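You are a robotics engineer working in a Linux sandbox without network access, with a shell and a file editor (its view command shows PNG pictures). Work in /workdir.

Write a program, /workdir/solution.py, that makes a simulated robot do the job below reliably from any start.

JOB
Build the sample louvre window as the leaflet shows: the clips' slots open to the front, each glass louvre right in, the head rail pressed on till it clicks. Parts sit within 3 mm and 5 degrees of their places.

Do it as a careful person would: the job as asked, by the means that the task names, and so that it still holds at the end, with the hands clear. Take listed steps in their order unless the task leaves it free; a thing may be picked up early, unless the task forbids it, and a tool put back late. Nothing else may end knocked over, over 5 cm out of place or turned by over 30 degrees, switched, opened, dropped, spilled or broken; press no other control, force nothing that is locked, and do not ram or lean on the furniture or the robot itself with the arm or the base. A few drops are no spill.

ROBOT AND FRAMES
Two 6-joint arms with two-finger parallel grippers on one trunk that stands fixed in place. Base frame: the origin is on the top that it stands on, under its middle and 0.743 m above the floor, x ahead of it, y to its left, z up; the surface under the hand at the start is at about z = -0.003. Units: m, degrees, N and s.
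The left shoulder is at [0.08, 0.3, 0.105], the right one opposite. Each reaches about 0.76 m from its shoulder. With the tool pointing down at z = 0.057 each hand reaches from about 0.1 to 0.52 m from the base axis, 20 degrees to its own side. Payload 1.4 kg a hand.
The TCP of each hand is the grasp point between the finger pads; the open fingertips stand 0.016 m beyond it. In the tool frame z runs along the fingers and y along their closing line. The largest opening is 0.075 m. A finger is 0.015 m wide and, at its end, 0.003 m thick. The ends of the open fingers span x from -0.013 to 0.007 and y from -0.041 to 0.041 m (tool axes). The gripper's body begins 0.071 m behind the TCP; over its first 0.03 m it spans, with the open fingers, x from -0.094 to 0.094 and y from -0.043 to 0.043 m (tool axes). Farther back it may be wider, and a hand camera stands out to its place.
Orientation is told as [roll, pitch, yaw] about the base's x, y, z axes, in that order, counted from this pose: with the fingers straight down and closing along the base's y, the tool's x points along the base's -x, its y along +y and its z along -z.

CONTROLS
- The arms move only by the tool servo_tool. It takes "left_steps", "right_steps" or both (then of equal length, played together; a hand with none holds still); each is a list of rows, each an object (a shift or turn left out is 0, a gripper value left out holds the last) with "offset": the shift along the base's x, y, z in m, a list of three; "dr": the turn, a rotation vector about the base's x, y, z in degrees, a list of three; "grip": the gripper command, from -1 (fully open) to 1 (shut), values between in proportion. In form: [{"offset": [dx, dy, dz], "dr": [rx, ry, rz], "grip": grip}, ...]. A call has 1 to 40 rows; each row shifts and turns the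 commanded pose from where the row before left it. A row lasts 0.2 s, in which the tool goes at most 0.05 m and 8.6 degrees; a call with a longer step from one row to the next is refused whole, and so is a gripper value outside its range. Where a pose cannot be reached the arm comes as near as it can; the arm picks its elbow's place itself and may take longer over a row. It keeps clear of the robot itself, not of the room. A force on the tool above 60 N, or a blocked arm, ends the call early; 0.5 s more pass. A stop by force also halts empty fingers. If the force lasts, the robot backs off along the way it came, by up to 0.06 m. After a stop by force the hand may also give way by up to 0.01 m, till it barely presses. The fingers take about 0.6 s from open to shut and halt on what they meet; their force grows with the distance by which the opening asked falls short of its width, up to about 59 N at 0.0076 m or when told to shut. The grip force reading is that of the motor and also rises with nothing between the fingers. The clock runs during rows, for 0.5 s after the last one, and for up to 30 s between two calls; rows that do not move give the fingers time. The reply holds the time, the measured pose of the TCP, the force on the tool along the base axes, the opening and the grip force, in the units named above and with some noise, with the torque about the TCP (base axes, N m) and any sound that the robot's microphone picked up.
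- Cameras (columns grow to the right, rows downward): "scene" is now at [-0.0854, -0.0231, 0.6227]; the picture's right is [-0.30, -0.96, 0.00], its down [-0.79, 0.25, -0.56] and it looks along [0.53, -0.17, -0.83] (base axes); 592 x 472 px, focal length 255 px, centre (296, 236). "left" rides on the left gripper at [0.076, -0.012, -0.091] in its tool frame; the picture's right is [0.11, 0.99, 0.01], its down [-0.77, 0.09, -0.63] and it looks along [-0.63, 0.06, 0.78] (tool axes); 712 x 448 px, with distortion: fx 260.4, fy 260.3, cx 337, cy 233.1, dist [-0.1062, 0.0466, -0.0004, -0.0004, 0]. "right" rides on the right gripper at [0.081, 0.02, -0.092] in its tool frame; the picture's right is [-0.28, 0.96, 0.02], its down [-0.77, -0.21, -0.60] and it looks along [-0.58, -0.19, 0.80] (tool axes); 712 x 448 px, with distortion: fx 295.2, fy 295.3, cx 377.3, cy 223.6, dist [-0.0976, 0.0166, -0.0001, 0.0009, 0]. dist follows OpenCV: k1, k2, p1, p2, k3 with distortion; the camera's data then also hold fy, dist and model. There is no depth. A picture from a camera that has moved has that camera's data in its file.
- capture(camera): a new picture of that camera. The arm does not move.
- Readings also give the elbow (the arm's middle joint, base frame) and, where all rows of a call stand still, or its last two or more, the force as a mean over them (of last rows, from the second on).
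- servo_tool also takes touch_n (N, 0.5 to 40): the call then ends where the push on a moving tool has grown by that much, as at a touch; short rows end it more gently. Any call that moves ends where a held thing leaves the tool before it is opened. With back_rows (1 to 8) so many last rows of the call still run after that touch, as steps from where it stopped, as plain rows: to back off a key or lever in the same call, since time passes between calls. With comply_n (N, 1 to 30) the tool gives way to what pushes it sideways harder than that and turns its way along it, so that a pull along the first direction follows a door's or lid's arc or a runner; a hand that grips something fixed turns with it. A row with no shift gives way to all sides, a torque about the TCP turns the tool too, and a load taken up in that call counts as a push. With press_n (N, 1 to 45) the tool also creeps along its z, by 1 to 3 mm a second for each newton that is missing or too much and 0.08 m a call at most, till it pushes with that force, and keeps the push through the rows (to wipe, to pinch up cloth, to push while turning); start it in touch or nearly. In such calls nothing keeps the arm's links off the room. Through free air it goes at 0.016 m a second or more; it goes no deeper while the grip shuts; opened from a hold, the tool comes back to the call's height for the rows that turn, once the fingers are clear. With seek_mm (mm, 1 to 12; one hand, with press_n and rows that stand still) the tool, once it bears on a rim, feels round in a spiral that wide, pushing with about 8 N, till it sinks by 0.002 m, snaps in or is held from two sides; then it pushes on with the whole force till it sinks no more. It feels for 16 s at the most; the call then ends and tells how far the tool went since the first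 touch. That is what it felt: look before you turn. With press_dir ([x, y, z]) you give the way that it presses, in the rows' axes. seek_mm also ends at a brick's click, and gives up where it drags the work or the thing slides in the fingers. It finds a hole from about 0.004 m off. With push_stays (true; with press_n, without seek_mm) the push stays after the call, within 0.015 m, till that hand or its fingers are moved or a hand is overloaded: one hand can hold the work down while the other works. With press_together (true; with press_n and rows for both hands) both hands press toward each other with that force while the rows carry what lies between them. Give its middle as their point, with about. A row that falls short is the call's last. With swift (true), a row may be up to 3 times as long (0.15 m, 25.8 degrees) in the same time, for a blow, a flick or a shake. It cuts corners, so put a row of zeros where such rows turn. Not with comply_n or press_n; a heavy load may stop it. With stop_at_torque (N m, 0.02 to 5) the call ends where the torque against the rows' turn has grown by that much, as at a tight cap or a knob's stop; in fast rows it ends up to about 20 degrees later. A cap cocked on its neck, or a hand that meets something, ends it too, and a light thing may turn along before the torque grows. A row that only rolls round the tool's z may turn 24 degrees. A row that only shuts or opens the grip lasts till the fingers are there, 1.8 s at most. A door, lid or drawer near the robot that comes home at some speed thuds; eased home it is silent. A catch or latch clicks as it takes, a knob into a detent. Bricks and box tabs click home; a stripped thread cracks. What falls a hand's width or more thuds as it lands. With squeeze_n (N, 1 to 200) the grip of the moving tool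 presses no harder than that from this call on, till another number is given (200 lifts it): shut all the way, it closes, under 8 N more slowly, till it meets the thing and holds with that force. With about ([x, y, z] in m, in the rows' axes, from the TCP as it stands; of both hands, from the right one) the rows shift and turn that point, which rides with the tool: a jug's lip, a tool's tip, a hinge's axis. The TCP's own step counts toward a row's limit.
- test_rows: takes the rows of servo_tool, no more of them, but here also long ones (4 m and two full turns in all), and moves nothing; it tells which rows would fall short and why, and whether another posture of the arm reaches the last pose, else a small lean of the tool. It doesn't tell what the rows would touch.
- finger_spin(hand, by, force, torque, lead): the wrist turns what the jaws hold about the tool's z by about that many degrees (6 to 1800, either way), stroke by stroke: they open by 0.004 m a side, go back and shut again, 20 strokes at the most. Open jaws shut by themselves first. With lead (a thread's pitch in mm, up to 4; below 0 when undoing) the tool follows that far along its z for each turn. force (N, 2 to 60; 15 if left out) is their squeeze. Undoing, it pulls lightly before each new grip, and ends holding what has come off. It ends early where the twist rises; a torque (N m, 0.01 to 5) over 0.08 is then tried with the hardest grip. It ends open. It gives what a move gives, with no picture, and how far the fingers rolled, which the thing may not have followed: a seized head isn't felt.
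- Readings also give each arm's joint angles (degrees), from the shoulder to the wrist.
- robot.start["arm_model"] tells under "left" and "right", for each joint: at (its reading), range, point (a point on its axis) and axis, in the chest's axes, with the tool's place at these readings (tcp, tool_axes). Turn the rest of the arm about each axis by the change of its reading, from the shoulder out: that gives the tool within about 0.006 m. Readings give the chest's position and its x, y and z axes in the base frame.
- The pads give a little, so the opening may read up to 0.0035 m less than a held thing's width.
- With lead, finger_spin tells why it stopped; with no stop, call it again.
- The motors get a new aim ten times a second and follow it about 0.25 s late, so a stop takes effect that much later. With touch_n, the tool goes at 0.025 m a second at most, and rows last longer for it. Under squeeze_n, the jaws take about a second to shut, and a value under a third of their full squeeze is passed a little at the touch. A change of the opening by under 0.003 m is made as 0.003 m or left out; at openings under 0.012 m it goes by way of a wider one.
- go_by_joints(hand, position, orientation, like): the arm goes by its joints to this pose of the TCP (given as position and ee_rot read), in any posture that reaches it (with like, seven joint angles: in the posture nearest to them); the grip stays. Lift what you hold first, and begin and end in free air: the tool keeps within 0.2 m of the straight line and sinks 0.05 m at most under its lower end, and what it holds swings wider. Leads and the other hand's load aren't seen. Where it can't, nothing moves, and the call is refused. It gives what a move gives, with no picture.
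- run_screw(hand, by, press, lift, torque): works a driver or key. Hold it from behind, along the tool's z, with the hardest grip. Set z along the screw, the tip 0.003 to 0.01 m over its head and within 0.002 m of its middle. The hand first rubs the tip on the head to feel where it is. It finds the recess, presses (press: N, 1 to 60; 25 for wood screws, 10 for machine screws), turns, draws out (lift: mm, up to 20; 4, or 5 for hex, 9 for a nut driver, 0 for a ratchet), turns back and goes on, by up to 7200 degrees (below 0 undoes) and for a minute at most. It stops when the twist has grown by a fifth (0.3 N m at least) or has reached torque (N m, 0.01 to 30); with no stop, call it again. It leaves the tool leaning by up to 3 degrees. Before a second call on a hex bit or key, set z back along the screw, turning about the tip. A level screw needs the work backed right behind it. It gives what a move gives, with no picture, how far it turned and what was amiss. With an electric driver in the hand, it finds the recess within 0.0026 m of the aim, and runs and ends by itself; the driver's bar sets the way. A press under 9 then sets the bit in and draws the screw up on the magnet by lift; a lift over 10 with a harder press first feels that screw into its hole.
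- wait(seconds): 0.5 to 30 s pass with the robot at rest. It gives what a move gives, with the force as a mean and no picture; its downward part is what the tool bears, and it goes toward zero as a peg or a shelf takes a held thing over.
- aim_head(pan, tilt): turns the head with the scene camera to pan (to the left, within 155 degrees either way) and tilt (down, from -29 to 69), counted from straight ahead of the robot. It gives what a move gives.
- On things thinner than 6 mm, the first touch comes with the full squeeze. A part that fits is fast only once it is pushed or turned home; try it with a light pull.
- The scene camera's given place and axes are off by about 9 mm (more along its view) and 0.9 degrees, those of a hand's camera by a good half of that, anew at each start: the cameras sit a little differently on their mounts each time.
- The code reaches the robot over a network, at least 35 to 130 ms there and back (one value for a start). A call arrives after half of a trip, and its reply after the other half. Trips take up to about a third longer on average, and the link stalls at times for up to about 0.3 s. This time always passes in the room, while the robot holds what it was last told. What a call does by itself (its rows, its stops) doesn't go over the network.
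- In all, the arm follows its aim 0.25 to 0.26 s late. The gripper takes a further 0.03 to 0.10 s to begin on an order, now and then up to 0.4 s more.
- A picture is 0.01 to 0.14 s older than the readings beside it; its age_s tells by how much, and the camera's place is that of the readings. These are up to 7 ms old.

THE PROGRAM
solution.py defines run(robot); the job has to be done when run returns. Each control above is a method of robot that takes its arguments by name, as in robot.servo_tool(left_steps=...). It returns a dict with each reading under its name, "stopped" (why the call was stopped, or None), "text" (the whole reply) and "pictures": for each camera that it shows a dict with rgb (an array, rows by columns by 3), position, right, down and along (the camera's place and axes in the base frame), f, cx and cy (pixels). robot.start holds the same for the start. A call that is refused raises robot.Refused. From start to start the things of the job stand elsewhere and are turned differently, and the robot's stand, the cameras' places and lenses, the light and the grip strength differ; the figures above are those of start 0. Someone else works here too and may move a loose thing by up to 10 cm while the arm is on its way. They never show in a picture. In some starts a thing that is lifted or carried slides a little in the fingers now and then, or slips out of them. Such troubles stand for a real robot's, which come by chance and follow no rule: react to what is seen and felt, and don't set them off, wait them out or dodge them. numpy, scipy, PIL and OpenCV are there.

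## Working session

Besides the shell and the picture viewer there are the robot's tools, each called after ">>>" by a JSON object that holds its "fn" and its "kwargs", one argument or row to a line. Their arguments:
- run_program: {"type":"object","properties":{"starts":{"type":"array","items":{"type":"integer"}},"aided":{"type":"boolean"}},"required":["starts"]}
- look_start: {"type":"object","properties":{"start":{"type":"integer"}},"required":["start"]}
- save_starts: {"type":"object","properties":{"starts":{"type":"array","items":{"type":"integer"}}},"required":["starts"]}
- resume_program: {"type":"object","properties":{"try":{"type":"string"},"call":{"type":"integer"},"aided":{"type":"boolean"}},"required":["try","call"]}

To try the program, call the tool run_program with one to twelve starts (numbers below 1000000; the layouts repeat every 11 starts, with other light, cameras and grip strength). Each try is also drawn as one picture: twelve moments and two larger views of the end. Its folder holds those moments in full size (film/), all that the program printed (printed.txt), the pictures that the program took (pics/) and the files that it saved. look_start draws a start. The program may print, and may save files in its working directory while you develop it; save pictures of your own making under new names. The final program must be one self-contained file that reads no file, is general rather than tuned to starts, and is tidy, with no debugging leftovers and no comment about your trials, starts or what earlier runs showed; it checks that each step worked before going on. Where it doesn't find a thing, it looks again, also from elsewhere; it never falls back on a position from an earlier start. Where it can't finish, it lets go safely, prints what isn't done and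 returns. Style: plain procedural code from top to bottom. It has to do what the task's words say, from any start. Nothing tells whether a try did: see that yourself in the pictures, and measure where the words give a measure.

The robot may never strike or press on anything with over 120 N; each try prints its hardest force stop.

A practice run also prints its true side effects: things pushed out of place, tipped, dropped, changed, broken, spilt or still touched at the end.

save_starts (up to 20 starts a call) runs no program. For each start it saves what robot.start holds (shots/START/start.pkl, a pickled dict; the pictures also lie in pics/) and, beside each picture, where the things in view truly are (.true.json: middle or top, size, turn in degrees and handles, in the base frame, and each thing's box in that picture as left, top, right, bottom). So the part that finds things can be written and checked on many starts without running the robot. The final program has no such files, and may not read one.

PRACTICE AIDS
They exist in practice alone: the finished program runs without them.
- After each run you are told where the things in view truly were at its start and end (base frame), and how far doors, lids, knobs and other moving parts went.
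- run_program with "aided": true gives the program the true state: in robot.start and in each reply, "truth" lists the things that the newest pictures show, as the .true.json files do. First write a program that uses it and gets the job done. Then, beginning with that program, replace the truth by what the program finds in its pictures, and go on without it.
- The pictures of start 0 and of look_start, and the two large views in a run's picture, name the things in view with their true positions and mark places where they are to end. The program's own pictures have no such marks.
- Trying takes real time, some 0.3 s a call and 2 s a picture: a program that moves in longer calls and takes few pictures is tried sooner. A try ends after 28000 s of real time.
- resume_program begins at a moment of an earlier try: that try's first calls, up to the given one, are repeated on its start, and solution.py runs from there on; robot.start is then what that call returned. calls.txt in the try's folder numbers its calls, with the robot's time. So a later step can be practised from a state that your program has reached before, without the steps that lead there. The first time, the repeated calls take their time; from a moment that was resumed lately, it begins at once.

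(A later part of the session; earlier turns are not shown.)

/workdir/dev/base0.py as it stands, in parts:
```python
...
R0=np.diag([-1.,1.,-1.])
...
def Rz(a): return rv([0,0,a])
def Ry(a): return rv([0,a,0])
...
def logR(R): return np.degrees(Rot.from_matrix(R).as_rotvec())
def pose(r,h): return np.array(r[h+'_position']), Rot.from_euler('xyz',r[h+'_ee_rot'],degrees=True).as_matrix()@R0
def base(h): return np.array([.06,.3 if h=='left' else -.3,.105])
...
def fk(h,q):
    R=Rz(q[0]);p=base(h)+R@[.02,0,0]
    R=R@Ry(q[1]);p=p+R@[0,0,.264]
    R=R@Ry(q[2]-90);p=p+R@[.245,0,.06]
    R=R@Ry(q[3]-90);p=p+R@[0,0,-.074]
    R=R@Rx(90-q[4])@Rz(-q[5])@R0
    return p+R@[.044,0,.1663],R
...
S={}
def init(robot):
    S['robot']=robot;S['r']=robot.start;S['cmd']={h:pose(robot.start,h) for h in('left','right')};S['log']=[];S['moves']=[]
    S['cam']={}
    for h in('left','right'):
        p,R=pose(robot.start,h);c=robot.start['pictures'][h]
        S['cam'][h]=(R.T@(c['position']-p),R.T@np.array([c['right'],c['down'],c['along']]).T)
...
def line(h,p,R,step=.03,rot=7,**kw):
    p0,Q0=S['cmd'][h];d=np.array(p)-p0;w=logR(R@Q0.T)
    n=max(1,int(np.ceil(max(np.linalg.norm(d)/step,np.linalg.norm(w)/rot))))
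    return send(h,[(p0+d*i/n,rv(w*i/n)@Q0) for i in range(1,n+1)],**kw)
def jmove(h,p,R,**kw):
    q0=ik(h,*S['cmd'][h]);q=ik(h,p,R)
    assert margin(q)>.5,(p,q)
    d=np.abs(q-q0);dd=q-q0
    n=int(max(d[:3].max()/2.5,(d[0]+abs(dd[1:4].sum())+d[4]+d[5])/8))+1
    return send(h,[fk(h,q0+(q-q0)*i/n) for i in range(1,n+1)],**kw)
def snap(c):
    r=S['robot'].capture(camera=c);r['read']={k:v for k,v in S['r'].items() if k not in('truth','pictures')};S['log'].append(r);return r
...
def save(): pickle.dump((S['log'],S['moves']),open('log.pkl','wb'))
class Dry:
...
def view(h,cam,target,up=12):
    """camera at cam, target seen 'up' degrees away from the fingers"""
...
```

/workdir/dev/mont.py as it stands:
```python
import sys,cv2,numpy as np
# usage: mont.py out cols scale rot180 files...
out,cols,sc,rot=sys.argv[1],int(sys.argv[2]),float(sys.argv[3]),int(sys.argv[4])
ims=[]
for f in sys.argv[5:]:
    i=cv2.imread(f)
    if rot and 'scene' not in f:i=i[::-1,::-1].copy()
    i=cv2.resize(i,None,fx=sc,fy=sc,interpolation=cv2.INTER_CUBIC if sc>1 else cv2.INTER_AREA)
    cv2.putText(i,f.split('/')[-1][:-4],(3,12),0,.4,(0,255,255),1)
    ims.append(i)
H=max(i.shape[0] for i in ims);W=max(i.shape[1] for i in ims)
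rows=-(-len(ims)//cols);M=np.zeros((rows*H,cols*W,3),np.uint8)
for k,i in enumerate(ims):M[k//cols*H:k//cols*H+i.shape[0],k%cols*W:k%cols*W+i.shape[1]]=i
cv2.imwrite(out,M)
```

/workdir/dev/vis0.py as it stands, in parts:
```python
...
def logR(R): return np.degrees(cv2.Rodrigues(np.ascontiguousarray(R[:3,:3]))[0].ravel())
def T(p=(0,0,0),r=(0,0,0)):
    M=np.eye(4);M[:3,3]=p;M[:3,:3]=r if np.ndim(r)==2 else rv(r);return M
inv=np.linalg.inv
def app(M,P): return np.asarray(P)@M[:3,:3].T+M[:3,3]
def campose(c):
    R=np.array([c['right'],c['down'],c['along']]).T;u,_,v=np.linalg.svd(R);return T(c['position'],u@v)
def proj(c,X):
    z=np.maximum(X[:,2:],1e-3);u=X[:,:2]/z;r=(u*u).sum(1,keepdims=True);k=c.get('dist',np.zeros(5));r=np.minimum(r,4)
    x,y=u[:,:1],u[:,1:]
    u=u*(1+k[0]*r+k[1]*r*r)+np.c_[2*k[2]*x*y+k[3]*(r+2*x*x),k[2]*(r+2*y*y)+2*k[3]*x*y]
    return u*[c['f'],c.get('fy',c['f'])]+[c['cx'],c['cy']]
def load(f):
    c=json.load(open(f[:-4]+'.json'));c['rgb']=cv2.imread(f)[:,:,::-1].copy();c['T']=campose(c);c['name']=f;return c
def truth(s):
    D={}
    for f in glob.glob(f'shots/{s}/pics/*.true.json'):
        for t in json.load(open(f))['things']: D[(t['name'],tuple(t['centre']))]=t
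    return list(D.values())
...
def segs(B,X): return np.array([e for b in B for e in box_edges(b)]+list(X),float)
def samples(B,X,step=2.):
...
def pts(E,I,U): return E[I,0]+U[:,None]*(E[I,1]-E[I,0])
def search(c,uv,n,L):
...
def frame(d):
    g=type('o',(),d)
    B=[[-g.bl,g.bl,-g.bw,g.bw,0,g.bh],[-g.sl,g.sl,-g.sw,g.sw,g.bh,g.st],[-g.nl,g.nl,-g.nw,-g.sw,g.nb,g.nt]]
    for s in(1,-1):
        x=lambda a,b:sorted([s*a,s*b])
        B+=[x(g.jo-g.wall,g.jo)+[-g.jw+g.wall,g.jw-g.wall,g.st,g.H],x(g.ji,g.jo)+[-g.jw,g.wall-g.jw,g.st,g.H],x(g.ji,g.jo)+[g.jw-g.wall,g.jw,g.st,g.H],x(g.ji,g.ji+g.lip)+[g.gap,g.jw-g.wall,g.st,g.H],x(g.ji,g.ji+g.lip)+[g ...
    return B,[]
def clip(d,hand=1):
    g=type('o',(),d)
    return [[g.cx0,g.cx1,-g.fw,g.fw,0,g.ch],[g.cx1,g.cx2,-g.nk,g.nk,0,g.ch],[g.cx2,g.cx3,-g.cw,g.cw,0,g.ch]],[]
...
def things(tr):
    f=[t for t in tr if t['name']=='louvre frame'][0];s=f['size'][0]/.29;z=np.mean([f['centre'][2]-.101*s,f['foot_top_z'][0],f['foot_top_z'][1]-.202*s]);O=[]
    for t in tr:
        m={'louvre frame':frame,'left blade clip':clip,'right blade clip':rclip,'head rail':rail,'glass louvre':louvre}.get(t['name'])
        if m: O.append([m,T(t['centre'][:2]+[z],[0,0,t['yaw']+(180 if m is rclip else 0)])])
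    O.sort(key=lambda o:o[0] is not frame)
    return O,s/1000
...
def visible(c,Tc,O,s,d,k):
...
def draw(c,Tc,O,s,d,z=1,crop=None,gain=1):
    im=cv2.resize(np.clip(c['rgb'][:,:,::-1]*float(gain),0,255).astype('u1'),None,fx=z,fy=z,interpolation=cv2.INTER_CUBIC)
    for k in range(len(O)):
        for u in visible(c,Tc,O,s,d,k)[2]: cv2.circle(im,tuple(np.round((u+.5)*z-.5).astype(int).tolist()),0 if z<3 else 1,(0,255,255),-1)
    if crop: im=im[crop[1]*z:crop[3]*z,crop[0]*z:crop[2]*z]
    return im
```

View /workdir/dev/a.png

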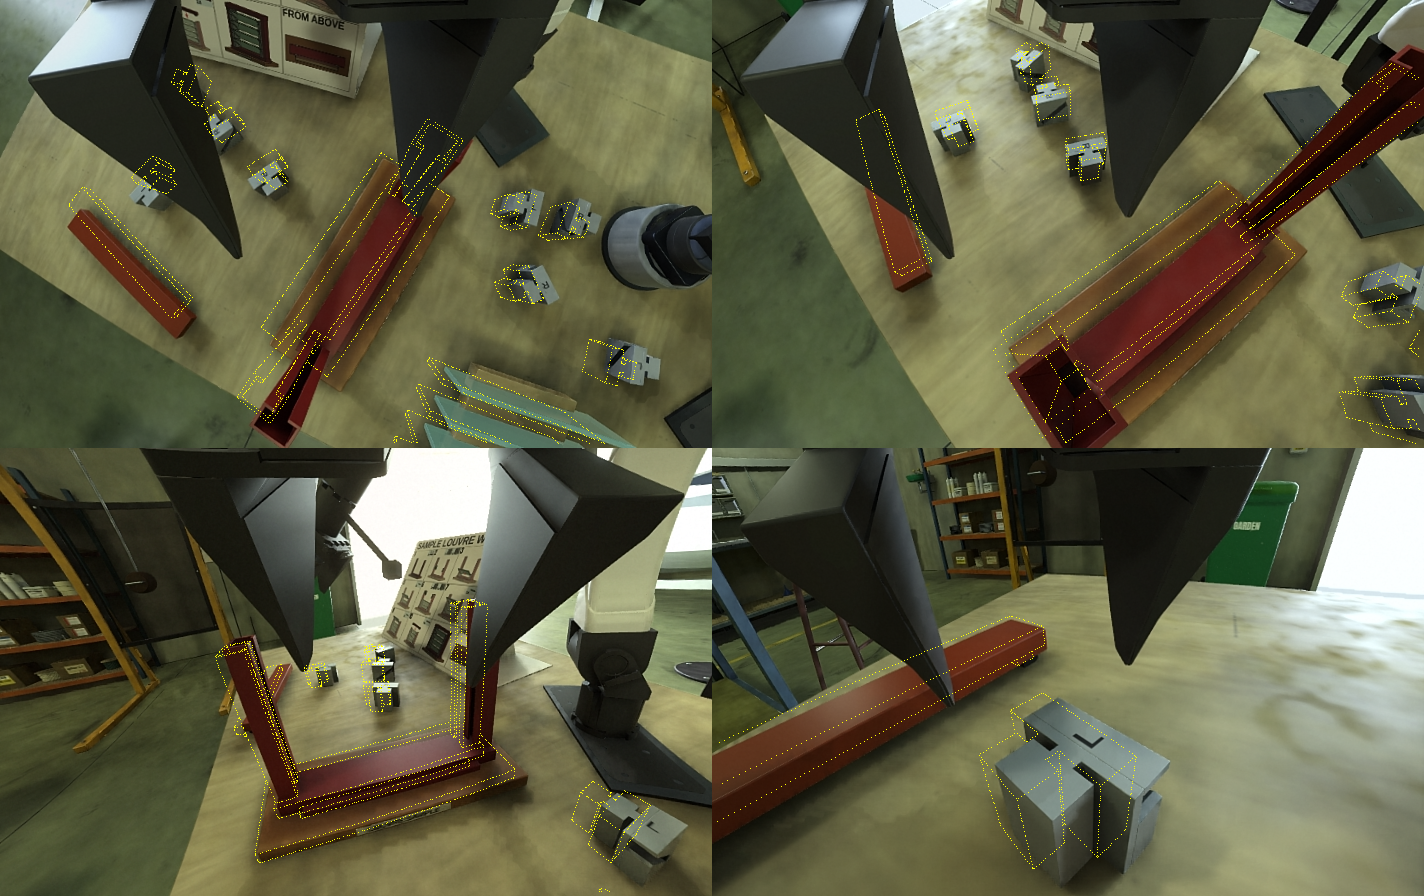

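```bash
cd /workdir; cat >> dev/vis0.py <<'E'
from scipy.spatial.transform import Rotation as Rot
def edgemaps(c):
    if 'dt' in c: return c['dt']
    g=cv2.GaussianBlur(np.sqrt(c['rgb'].astype('f4')+8),(0,0),.9)
    gx=cv2.Sobel(g,-1,1,0);gy=cv2.Sobel(g,-1,0,1)
    a=.5*np.arctan2(2*(gx*gy).sum(2),(gx*gx-gy*gy).sum(2));m=np.sqrt((gx*gx+gy*gy).sum(2))/8*1000
    e=cv2.Canny((m*np.cos(a)).astype('i2'),(m*np.sin(a)).astype('i2'),180,350,L2gradient=True)>0
    c['dt']=np.array([cv2.distanceTransform((~(e&(abs(np.sin(a-k*np.pi/12))<.28))).astype('u1'),cv2.DIST_L2,3) for k in range(12)])
    return c['dt']
def coarse(c,Tc,O,s,d,sig=(.006,2.5),seed=0):
    rng=np.random.default_rng(seed);dt=edgemaps(c);W=[];N=[]
    for k,(m,To) in enumerate(O):
        I,U,uv,n=visible(c,Tc,O,s,d,k);W.append(app(inv(Tc)@To,pts(segs(*m(d)),I,U)*s));N.append(n)
    W=np.vstack(W);N=np.vstack(N);j=rng.permutation(len(W))[:400];W=W[j];b=np.round(np.arctan2(N[j,1],N[j,0])/np.pi*12).astype(int)%12
    S0=np.repeat(sig,3);x=rng.normal(size=(3000,6))*S0
    for cap in(12,10,8,7,6,5,4,4,3,3,2,2):
        X=np.einsum('kij,nj->kni',Rot.from_rotvec(x[:,3:],degrees=True).as_matrix(),W)+x[:,None,:3]
        uv=np.clip(np.round(proj(c,X.reshape(-1,3))).astype(int),0,[dt.shape[2]-1,dt.shape[1]-1]).reshape(len(x),-1,2)
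        e=np.minimum(dt[b,uv[...,1],uv[...,0]]/cap,1).mean(1);o=np.argsort(e);best=x[o[0]];el=x[o[:40]]
        x=np.vstack([el[:5],el[rng.integers(0,40,600)]+rng.multivariate_normal(np.zeros(6),np.cov(el.T)*.3,600)])
    return Tc@inv(T(best[:3],best[3:])),e.min()
def bundle(C,O,s,d,keys,Ls,objsig=(.0004,.4)):
    O0=[o[1].copy() for o in O];d0=dict(d)
    for L in Ls:
        M=[]
        for i,c in enumerate(C):
            for k in range(len(O)):
                if k in c.get('skip',()):continue
                I,U,uv,n=visible(c,c['Tt'],O,s,d,k)
                if len(I)<3:continue
                o,g=search(c,uv,n,L);ok=g>.15;M.append((i,k,I[ok],U[ok],(uv+o[:,None]*n)[ok],n[ok],np.minimum(g[ok]/.6,1)))
        nc=6*len(C);no=3*len(O)
        def un(x):
            dd=dict(d);dd.update({k:d[k]+x[nc+no+j] for j,k in enumerate(keys)})
            return [c['Tt']@T(x[6*i:6*i+3]/1e3,x[6*i+3:6*i+6]/4) for i,c in enumerate(C)],[o[1]@T([x[nc+3*k]/1e3,x[nc+3*k+1]/1e3,0],[0,0,x[nc+3*k+2]]) for k,o in enumerate(O)],dd
        def f(x):
            Tc,To,dd=un(x);E={m:segs(*m(dd)) for m in set(o[0] for o in O)};Ti=[inv(t) for t in Tc]
            r=[((proj(C[i],app(Ti[i]@To[k],pts(E[O[k][0]],I,U)*s))-uv)*n).sum(1)*w for i,k,I,U,uv,n,w in M]
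            p=[np.r_[(a[:2,3]-b[:2,3])/objsig[0],logR(inv(a)@b)[2]/objsig[1]] for a,b in zip(To,O0)]+[[(dd[k]-d0[k])*.2 for k in keys],x[:nc]*.02]
            return np.concatenate(r),np.concatenate(p)
        x=np.zeros(nc+no+len(keys));r,p=f(x);r0=np.r_[r,p];J=np.array([(np.concatenate(f(x+1e-3*e))-r0)/1e-3 for e in np.eye(len(x))]).T
        for it in range(8):
            rr=(r0+J@x)[:len(r)];w=np.r_[1/(1+(rr/max(.3,L/5))**2),np.ones(len(p))]
            H=(J.T*w)@J;x=-np.linalg.solve(H,J.T@(w*r0))
        Tc,To,dd=un(x);d.update(dd)
        for c,t in zip(C,Tc):c['Tt']=t
        for o,t in zip(O,To):o[1]=t
    sd=np.sqrt(np.diag(inv(H)))[nc+no:]*.5
    print('med res',np.median(abs(rr)).round(3),len(rr),' '.join(f'{k}={d[k]:.2f}({e:.2f})' for k,e in zip(keys,sd)))
def toolpose(r,h): return T(r[h+'_position'],Rot.from_euler('xyz',r[h+'_ee_rot'],degrees=True).as_matrix()@np.diag([-1.,1,-1]))
E
cat > dev/m1.py <<'E'
exec(open('dev/vis0.py').read())
O,s=things(truth(0))
log,mv=pickle.load(open('runs/004_start0/log.pkl','rb'))
PM={'right':[[(25,80),(55,30),(100,-5),(172,-5),(225,160),(246,264),(232,262),(195,220),(35,108)],[(330,0),(565,0),(545,60),(440,205),(422,222),(400,205),(380,30),(335,25)]],
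    'left':[[(135,0),(395,0),(395,33),(322,35),(318,210),(305,228),(260,185),(150,30)],[(490,0),(590,0),(690,48),(665,85),(510,205),(470,245),(462,230),(470,110)]]}
C=[]
for r in log[2:]:
    (h,c),=r['pictures'].items();c['T']=campose(c);c['h']=h;c['read']=r['read']
    m=np.zeros((448,712),'u1')
    for p in PM[h]:cv2.fillPoly(m,[np.array(p)],1)
    c['mask']=m[::-1,::-1].copy()
    c['Tt'],e=min([coarse(c,c['T'],O,s,D,seed=k) for k in range(3)],key=lambda a:a[1]);print(len(C),h,round(e,2),end='; ');del c['dt']
    C.append(c)
C=[c for i,c in enumerate(C) if i not in(5,9)]
bundle(C,O,s,D,[],[5,3])
keys=[k for k in D if k not in('bl','bw','H','ch','cw','rl','rw','cx0','cx3')]
bundle(C,O,s,D,keys,[6,5,4,3,3,2,2])
for c in C:
    E=c['Tt']@inv(c['T']);p=np.array(c['read'][c['h']+'_position'])
    print(c['h'][0],'tcp err',(app(E,p)-p)*1e3,'rot',logR(E),c['read'][c['h']+'_joint angles']);c.pop('g',0)
pickle.dump((C,[(o[0].__name__,o[1]) for o in O],s,D),open('dev/m1.pkl','wb'))
ims=[draw(c,c['Tt'],O,s,D)[::-1,::-1] for c in [C[1],C[3],C[11],C[6]]]
cv2.imwrite('dev/a.png',np.vstack([np.hstack(ims[:2]),np.hstack(ims[2:])]))
E
time python3 dev/m1.py
```

```text
0 right 0.39; 1 right 0.42; 2 right 0.35; 3 right 0.49; 4 right 0.48; 5 right 0.53; 6 right 0.41; 7 right 0.49; 8 right 0.52; 9 right 0.47; 10 left 0.44; 11 left 0.47; 12 left 0.44; 13 left 0.45; 14 left 0.49; 15 left 0.44; med res 0.394 18685 
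med res 0.176 15077 bh=15.61(0.06) sl=124.88(0.12) sw=21.91(0.02) st=32.04(0.07) nl=99.72(0.13) nw=30.02(0.03) nt=23.66(0.07) nb=16.82(0.09) ji=103.26(0.11) jo=123.12(0.13) jw=16.39(1.77) wall=1.61(1.77) lip=3.00(2.50) gap=5.23(0.06) cx1=-2.87(0.02) cx2=0.54(0.02) fw=12.08(0.01) nk=4.65(0.03) rb=10.06(0.09) rt=25.02(0.08) p0=107.60(0.30) p1=117.69(0.33) pw=10.09(0.16) ll=97.43(0.06) lh=34.61(0.04) lt=2.96(0.01)
r tcp err [ 1.991 -9.23  -8.533] rot [-1.248  0.254 -3.107] [-2.8, -16.6, 0.0, 96.3, 80.2, 64.8, 102.9]
r tcp err [ 7.766 -0.92  -5.914] rot [-1.312  0.145 -2.891] [5.4, 24.1, 0.0, 63.5, 77.4, 57.5, 39.1]
r tcp err [ 8.223  4.499 -2.504] rot [-0.595 -0.488 -3.079] [19.0, 37.9, 0.0, 38.4, 80.0, 77.3, 4.8]
r tcp err [ 3.815 -7.366 -7.005] rot [-1.808 -0.64  -2.651] [6.2, 16.3, 0.0, 75.7, 79.7, 79.2, 86.6]
r tcp err [-4.162  6.805 -3.467] rot [-0.912 -0.063 -2.839] [33.3, 17.6, 0.0, 66.3, 74.2, 75.8, -75.4]
r tcp err [ 3.781  3.642 -4.604] rot [-0.823 -1.256 -2.614] [-2.2, 48.4, 0.0, 47.9, 78.8, 101.8, -48.0]
r tcp err [ 8.717  0.915 -2.332] rot [-0.231 -0.778 -2.572] [-13.8, 48.2, 0.0, 55.1, 54.8, 88.5, -4.4]
r tcp err [ 6.16  -6.516 -1.813] rot [-0.938 -1.446 -2.4  ] [-16.3, 45.3, 0.0, 60.1, 59.2, 105.3, 44.1]
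l tcp err [ 6.601  1.525 -6.129] rot [-1.199 -0.827  2.892] [45.0, -5.7, 0.0, 98.0, 76.6, 91.9, -24.2]
l tcp err [ 7.727  1.941 -5.321] rot [-1.329 -0.48   2.698] [46.3, -9.2, 0.0, 116.3, 52.7, 92.2, -19.1]
l tcp err [ 3.769 -7.8    0.448] rot [-1.711  0.376  2.013] [40.1, -5.7, 0.0, 77.2, 75.6, 75.6, -73.1]
l tcp err [ 5.603 -3.47  -5.145] rot [-0.998 -0.003  2.581] [59.1, 21.8, 0.0, 61.6, 68.9, 88.1, -26.0]
l tcp err [ 6.184 -2.218 -2.407] rot [-1.65   0.643  1.485] [51.6, 25.4, 0.0, 56.0, 49.1, 92.1, -15.6]
l tcp err [ 1.128 -9.823 -4.476] rot [-0.121  1.143  2.211] [64.1, 32.3, 0.0, 43.7, 62.1, 60.8, -47.8]
real	0m48.885s
user	0m49.537s
sys	0m1.289s
```

View /workdir/dev/a.png

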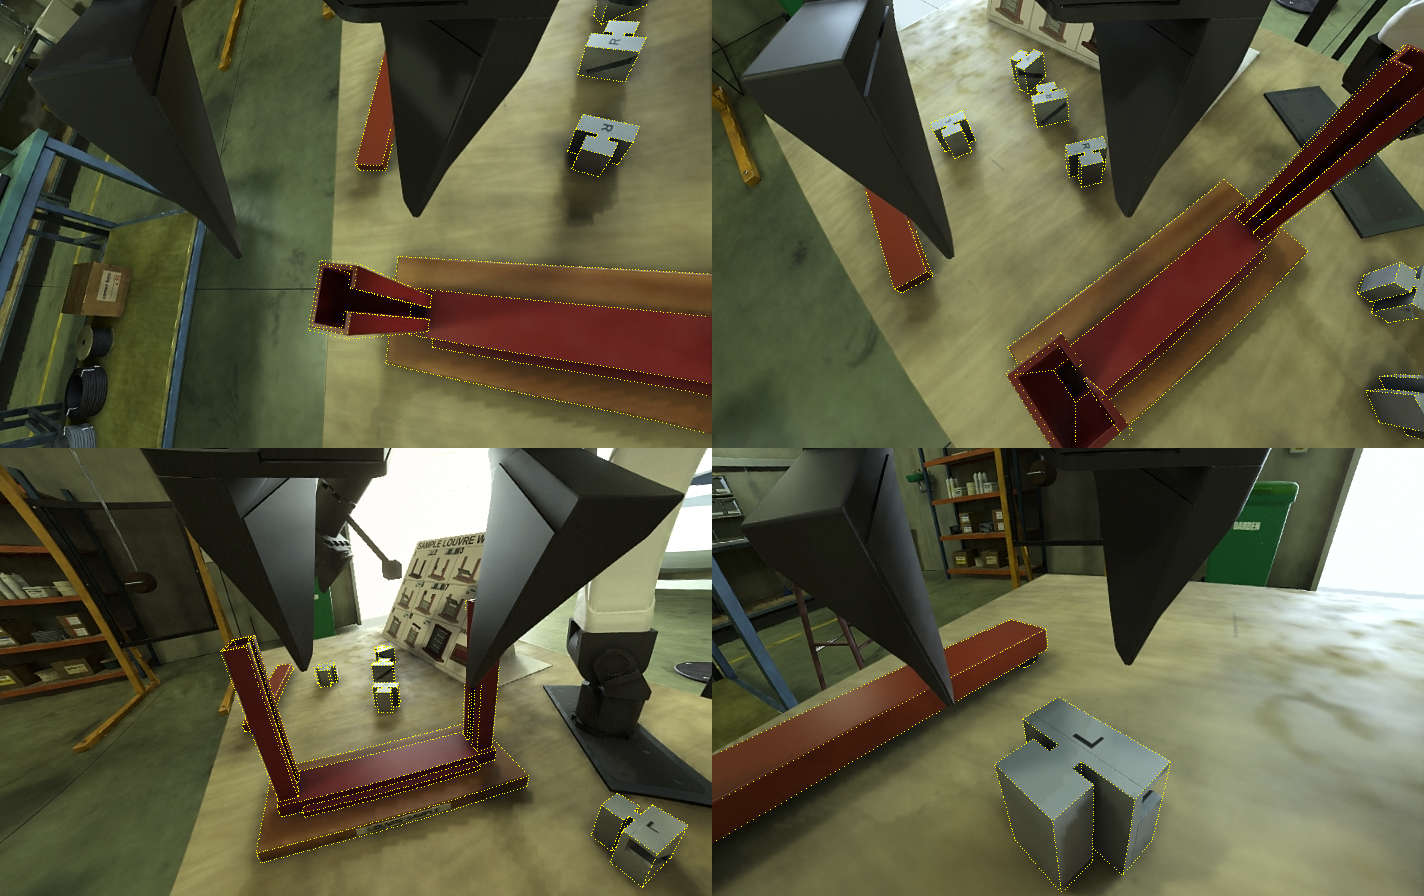

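```bash
cd /workdir; cat > dev/m2.py <<'E'
exec(open('dev/vis0.py').read())
C,O,s,D=pickle.load(open('dev/m1.pkl','rb'));O=[[globals()[a],b] for a,b in O]
print(np.array(frame(D)[0]))
def rect(c,Tc,To,s,o,u,v,nu,nv,k=12,gain=1.5):
    a,b=np.meshgrid(np.arange(nu*k)/k,np.arange(nv*k)/k);P=np.array(o)+a.reshape(-1,1)*np.array(u)+b.reshape(-1,1)*np.array(v)
    m=proj(c,app(inv(Tc)@To,P*s)).reshape(nv*k,nu*k,2).astype('f4')
    im=np.clip(cv2.remap(c['rgb'][:,:,::-1],m,None,cv2.INTER_CUBIC)*gain,0,255).astype('u1')
    im[::5*k,::3]=(0,200,200);im[::3,::5*k]=(0,200,200);return im
ims=[rect(c,c['Tt'],O[0][1],s,[-130,-20,202],[1,0,0],[0,1,0],35,40,10,2) for c in (C[1],C[2],C[4],C[12])]
cv2.imwrite('dev/a.png',np.hstack(ims))
E
python3 dev/m2.py
```

```text
[[-145.     145.     -55.      55.       0.      15.612]
 [-124.883  124.883  -21.905   21.905   15.612   32.039]
 [ -99.717   99.717  -30.019  -21.905   16.816   23.655]
 [ 121.509  123.122  -14.775   14.775   32.039  202.   ]
 [ 103.256  123.122  -16.388  -14.775   32.039  202.   ]
 [ 103.256  123.122   14.775   16.388   32.039  202.   ]
 [ 103.256  106.256    5.228   14.775   32.039  202.   ]
 [ 103.256  106.256  -14.775   -5.228   32.039  202.   ]
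 [-123.122 -121.509  -14.775   14.775   32.039  202.   ]
 [-123.122 -103.256  -16.388  -14.775   32.039  202.   ]
 [-123.122 -103.256   14.775   16.388   32.039  202.   ]
 [-106.256 -103.256    5.228   14.775   32.039  202.   ]
 [-106.256 -103.256  -14.775   -5.228   32.039  202.   ]]
```

View /workdir/dev/a.png

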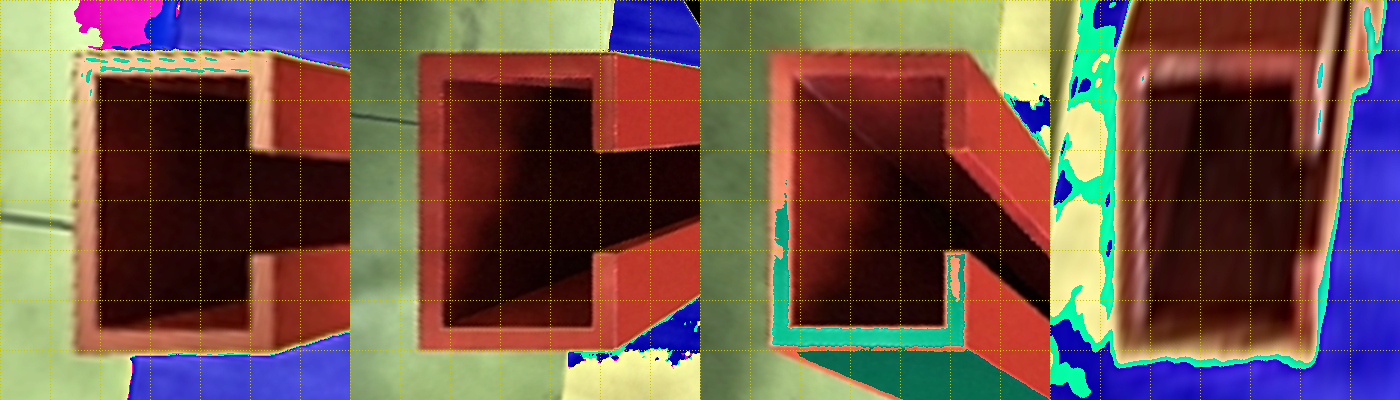

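```bash
cd /workdir; cat > dev/m3.py <<'E'
exec(open('dev/vis0.py').read())
C,O,s,D=pickle.load(open('dev/m1.pkl','rb'));O=[[globals()[a],b] for a,b in O]
D.update(jw=15,wall=2.4,lip=2)
I,U=samples(*frame(D));print(np.bincount(I,minlength=156).reshape(-1,12)[8:])
c=C[2];I=visible(c,c['Tt'],O,s,D,0)[0];print(np.bincount(I,minlength=156).reshape(-1,12)[8:])
keys=[k for k in D if k not in('bl','H')]
bundle(C,O,s,D,keys,[3,3,2,2,2])
pickle.dump((C,[(o[0].__name__,o[1]) for o in O],s,D),open('dev/m1.pkl','wb'))
E
python3 dev/m3.py
```

```text
[[ 0  0  0  0 12 12 12 12  0  0 84 84]
 [ 9  9  7  7  1  1  1  1 84  0 84  0]
 [ 7  7  9  9  1  1  1  1  0 84  0 84]
 [ 1  1  0  0  3  3  3  3 84 84 84  0]
 [ 0  0  1  1  3  3  3  3 84 84  0 84]]
[[ 0  0  0  0  0  0 12 12  0  0 13 13]
 [ 0  9  0  7  0  0  1  1  1  0 12  0]
 [ 0  7  0  9  0  0  1  1  0  0  0 35]
 [ 0  1  0  0  0  0  3  3 29  0 27  0]
 [ 0  0  0  1  0  0  3  3  1  2  0 20]]
med res 0.175 18772 bh=15.55(0.07) sl=124.92(0.11) sw=21.98(0.02) st=31.89(0.06) nl=99.78(0.13) nw=30.11(0.03) nt=23.56(0.07) nb=16.72(0.09) ji=103.17(0.04) jo=123.00(0.04) jw=14.86(0.02) wall=2.36(0.02) lip=2.30(0.03) gap=4.93(0.01) bw=54.77(0.03) cx0=-17.07(0.08) cx1=-2.91(0.08) cx2=0.48(0.08) cx3=17.02(0.08) fw=12.08(0.01) nk=4.65(0.03) cw=21.96(0.01) ch=39.64(0.03) rl=124.92(0.08) rw=18.05(0.02) rb=9.73(0.10) rt=24.67(0.09) p0=107.50(0.31) p1=118.08(0.29) pw=10.44(0.16) ll=97.38(0.06) lh=34.47(0.03) lt=2.97(0.01)
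```

```bash
cd /workdir
cat > dev/t1.py <<'E'
def run(robot):
    import sys;sys.stdout=open('out.txt','w')
    init(robot)
    h='right';g='left'
    def v(c,t,up=12,h=h): jmove(h,*view(h,np.array(c),t,up),hold=1);snap(h)
    jmove(h,[.3,-.38,.33],Ry(-55)@R0)
    jmove(h,[.3,-.1,.33],Rz(40)@Ry(-55)@R0)
    C=np.array([.345,-.046,.013])
    v(C+[-.1,-.03,.18],C)
    v(C+[-.075,-.02,.06],C,22)
    v(C+[-.055,-.02,.05],C,20)
    v(C+[-.06,.02,.05],C,20)
    v(C+[-.04,.04,.06],C,20)
    v(C+[-.1,-.03,.18],C)
    jmove(h,[.3,-.1,.33],Rz(40)@Ry(-55)@R0)
    p=np.array([.48,-.08,.4])
    jmove(g,[.4,.3,.35],Ry(-65)@R0)
    jmove(h,*fk(h,[27,10,70,10,90,0]))
    p,R=S['cmd'][h];t=p+R@[-.02,0,-.08]
    v(t+Rz(27)@[-.03,.25,0.02],t,15,g);snap('scene')
    for a in(45,90,-90):
        jmove(h,*fk(h,[27,10,70,10,90,a]));snap(g)
    for gr in(-.1,.8,1):
        line(h,*S['cmd'][h],grip=gr,hold=4);snap(g);snap(h)
    jmove(h,*fk(h,[27,10,70,10,90,0]));snap(g)
    v(t+Rz(27)@[0,.19,0.02],t+R@[0,0,.04],15,g)
    save()
E
cat dev/base0.py dev/t1.py > solution.py; python3 -c "
from solution import *
run(Dry(3))" 2>&1| cut -c1-150
```

```text
(no output)
```

>>> {"fn": "run_program", "kwargs": {
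  "starts": [3],
  "aided": true
}}

```text
start 3: the program ran to its end; ended at 65 s after 39 calls; force stops 0; side effects: none; picture: runs/005_start3/film.png
truly, at the start (base frame, m): louvre frame middle [0.484, -0.154, 0.101], turned 48.0 degrees; left blade clip middle [0.679, -0.245, 0.013], turned 29.0 degrees; right blade clip middle [0.696, -0.39, 0.013], turned 84.0 degrees; glass louvre middle [0.367, 0.176, 0.038], turned 149.0 degrees; left blade clip middle [0.363, -0.044, 0.013], turned -173.0 degrees; right blade clip middle [0.603, -0.192, 0.013], turned -36.0 degrees; glass louvre middle [0.346, 0.141, 0.038], turned 149.0 degrees; left blade clip middle [0.115, -0.09, 0.013], turned 148.0 degrees; right blade clip middle [0.225, -0.051, 0.013], turned 123.0 degrees; glass louvre middle [0.324, 0.106, 0.038], turned 149.0 degrees; left blade clip middle [0.166, 0.038, 0.013], turned 21.0 degrees; right blade clip middle [0.567, -0.297, 0.013], turned 10.0 degrees; glass louvre middle [0.303, 0.071, 0.038], turned 149.0 degrees; head rail middle [0.743, -0.197, 0.006], turned 145.0 degrees; blade stand middle [0.335, 0.123, 0.006], turned 149.0 degrees; leaflet middle [0.531, -0.508, 0.116], turned 156.0 degrees
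truly, at the end (base frame, m): louvre frame middle [0.484, -0.154, 0.101], turned 48.0 degrees; left blade clip middle [0.679, -0.245, 0.013], turned 29.0 degrees; right blade clip middle [0.696, -0.39, 0.013], turned 84.0 degrees; glass louvre middle [0.367, 0.176, 0.038], turned 149.0 degrees; left blade clip middle [0.373, -0.073, 0.013], turned 175.0 degrees; right blade clip middle [0.603, -0.192, 0.013], turned -36.0 degrees; glass louvre middle [0.346, 0.141, 0.038], turned 149.0 degrees; left blade clip middle [0.115, -0.09, 0.013], turned 148.0 degrees; right blade clip middle [0.225, -0.051, 0.013], turned 123.0 degrees; glass louvre middle [0.325, 0.106, 0.038], turned 149.0 degrees; left blade clip middle [0.166, 0.038, 0.013], turned 21.0 degrees; right blade clip middle [0.567, -0.297, 0.013], turned 10.0 degrees; glass louvre middle [0.318, 0.062, 0.038], turned 149.0 degrees; head rail middle [0.743, -0.197, 0.006], turned 145.0 degrees
```

```bash
cd /workdir/runs/005_start3/pics; ls *.png | tr '\n' ' '; python3 ../../../dev/mont.py /workdir/dev/a.png 2 1 1 $(ls *right.png | tail -n +3 | head -2) $(ls *left.png | sed -n '2p;4p;5p;10p')
```

```text
000_left.png 000_right.png 000_scene.png 005_right.png 008_right.png 010_right.png 012_right.png 015_right.png 017_right.png 025_left.png 026_scene.png 028_left.png 030_left.png 033_left.png 035_left.png 036_right.png 038_left.png 039_right.png 042_left.png 043_right.png 045_left.png 048_left.png 
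```

View /workdir/dev/a.png

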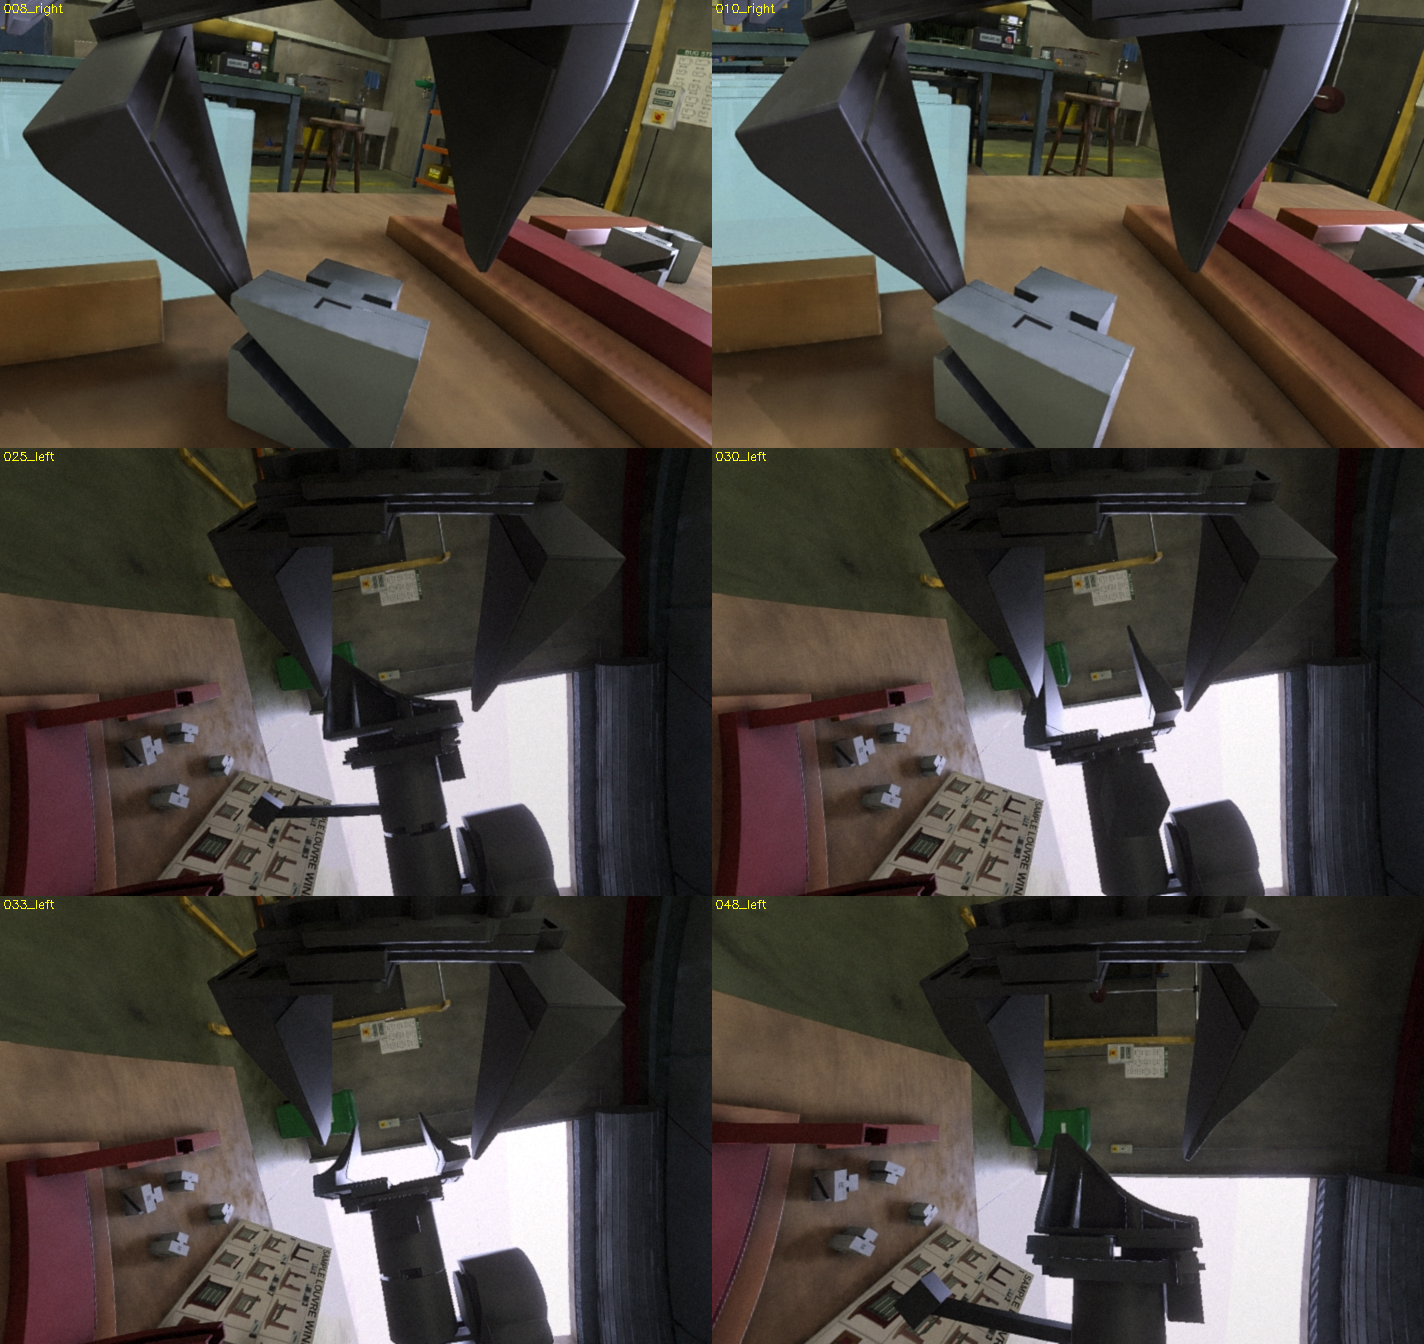

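```bash
cd /workdir; cat >> dev/vis0.py <<'E'
def rect(c,Tc,To,s,o,u,v,nu,nv,k=12,gain=1.5,grid=5,gamma=1):
    a,b=np.meshgrid(np.arange(nu*k)/k,np.arange(nv*k)/k);P=np.array(o)+a.reshape(-1,1)*np.array(u)+b.reshape(-1,1)*np.array(v)
    m=proj(c,app(inv(Tc)@To,P*s)).reshape(nv*k,nu*k,2).astype('f4')
    im=np.clip((cv2.remap(c['rgb'][:,:,::-1],m,None,cv2.INTER_CUBIC)/255.)**gamma*255*gain,0,255).astype('u1')
    if grid: im[::grid*k,::4]=(0,200,200);im[::4,::grid*k]=(0,200,200)
    return im
def hcat(ims):
    H=max(i.shape[0] for i in ims);return np.hstack([np.pad(i,((0,H-i.shape[0]),(0,2),(0,0))) for i in ims])
D.update(bh=16,st=32,nt=24,nb=17,ji=103.1,jo=122.9,jw=14.9,wall=2.4,lip=2.4,gap=5,cx2=.4,fw=12,nk=4.5,ch=39.8,rb=10,rt=25.5,p0=107,p1=119,pw=11.5,ll=97.6)
E
cat > dev/m2.py <<'E'
exec(open('dev/vis0.py').read())
log,mv=pickle.load(open('runs/005_start3/log.pkl','rb'))
def pic(i):
    (h,c),=log[i]['pictures'].items();c['T']=campose(c);return c,toolpose(log[i]['read'],'right')
ims=[]
c,t=pic(6);ims.append(rect(c,c['T'],t,.001,[-180,0,40],[1,0,0],[0,0,-1],300,260,2,1.3,20,.5))
c,t=pic(9);ims.append(rect(c,c['T'],t,.001,[-20,-100,40],[0,1,0],[0,0,-1],200,260,2,1.3,20,.5))
c,t=pic(10);ims.append(rect(c,c['T'],t,.001,[-20,-100,40],[0,1,0],[0,0,-1],200,260,2,1.3,20,.5))
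a=hcat(ims)
O,s=things(truth(3));O=[o for o in O if np.linalg.norm(o[1][:2,3]-[.363,-.044])<.01]
ims=[]
for i in(1,2):
    c,t=pic(i);c['Tt'],e=min([coarse(c,c['T'],O,s,D,seed=k) for k in range(3)],key=lambda a:a[1])
    bundle([c],O,s,D,[],[8,8,6,5,3,2])
    ims.append(rect(c,c['Tt'],O[0][1],s,[17,-25,45],[0,1,0],[0,0,-1],50,50,9,1.7))
C,O,s,_=pickle.load(open('dev/m1.pkl','rb'));O=[[globals()[a],b] for a,b in O]
o=[o for o in O if np.linalg.norm(o[1][:2,3]-[.395,-.431])<.01]
c=load('runs/003_start0/pics/009_right.png');c['Tt'],e=min([coarse(c,c['T'],O,s,D,seed=k) for k in range(3)],key=lambda a:a[1]);bundle([c],O,s,D,[],[5,3,2])
ims.append(rect(c,c['Tt'],o[0][1],s,[17,25,45],[0,-1,0],[0,0,-1],50,50,9,2.5))
b=hcat(ims);W=max(a.shape[1],b.shape[1])
cv2.imwrite('dev/a.png',np.vstack([np.pad(x,((0,0),(0,W-x.shape[1]),(0,0))) for x in(a,b)]))
E
python3 dev/m2.py
```

```text
med res 0.195 264 
med res 0.209 288 
med res 0.123 387 
```

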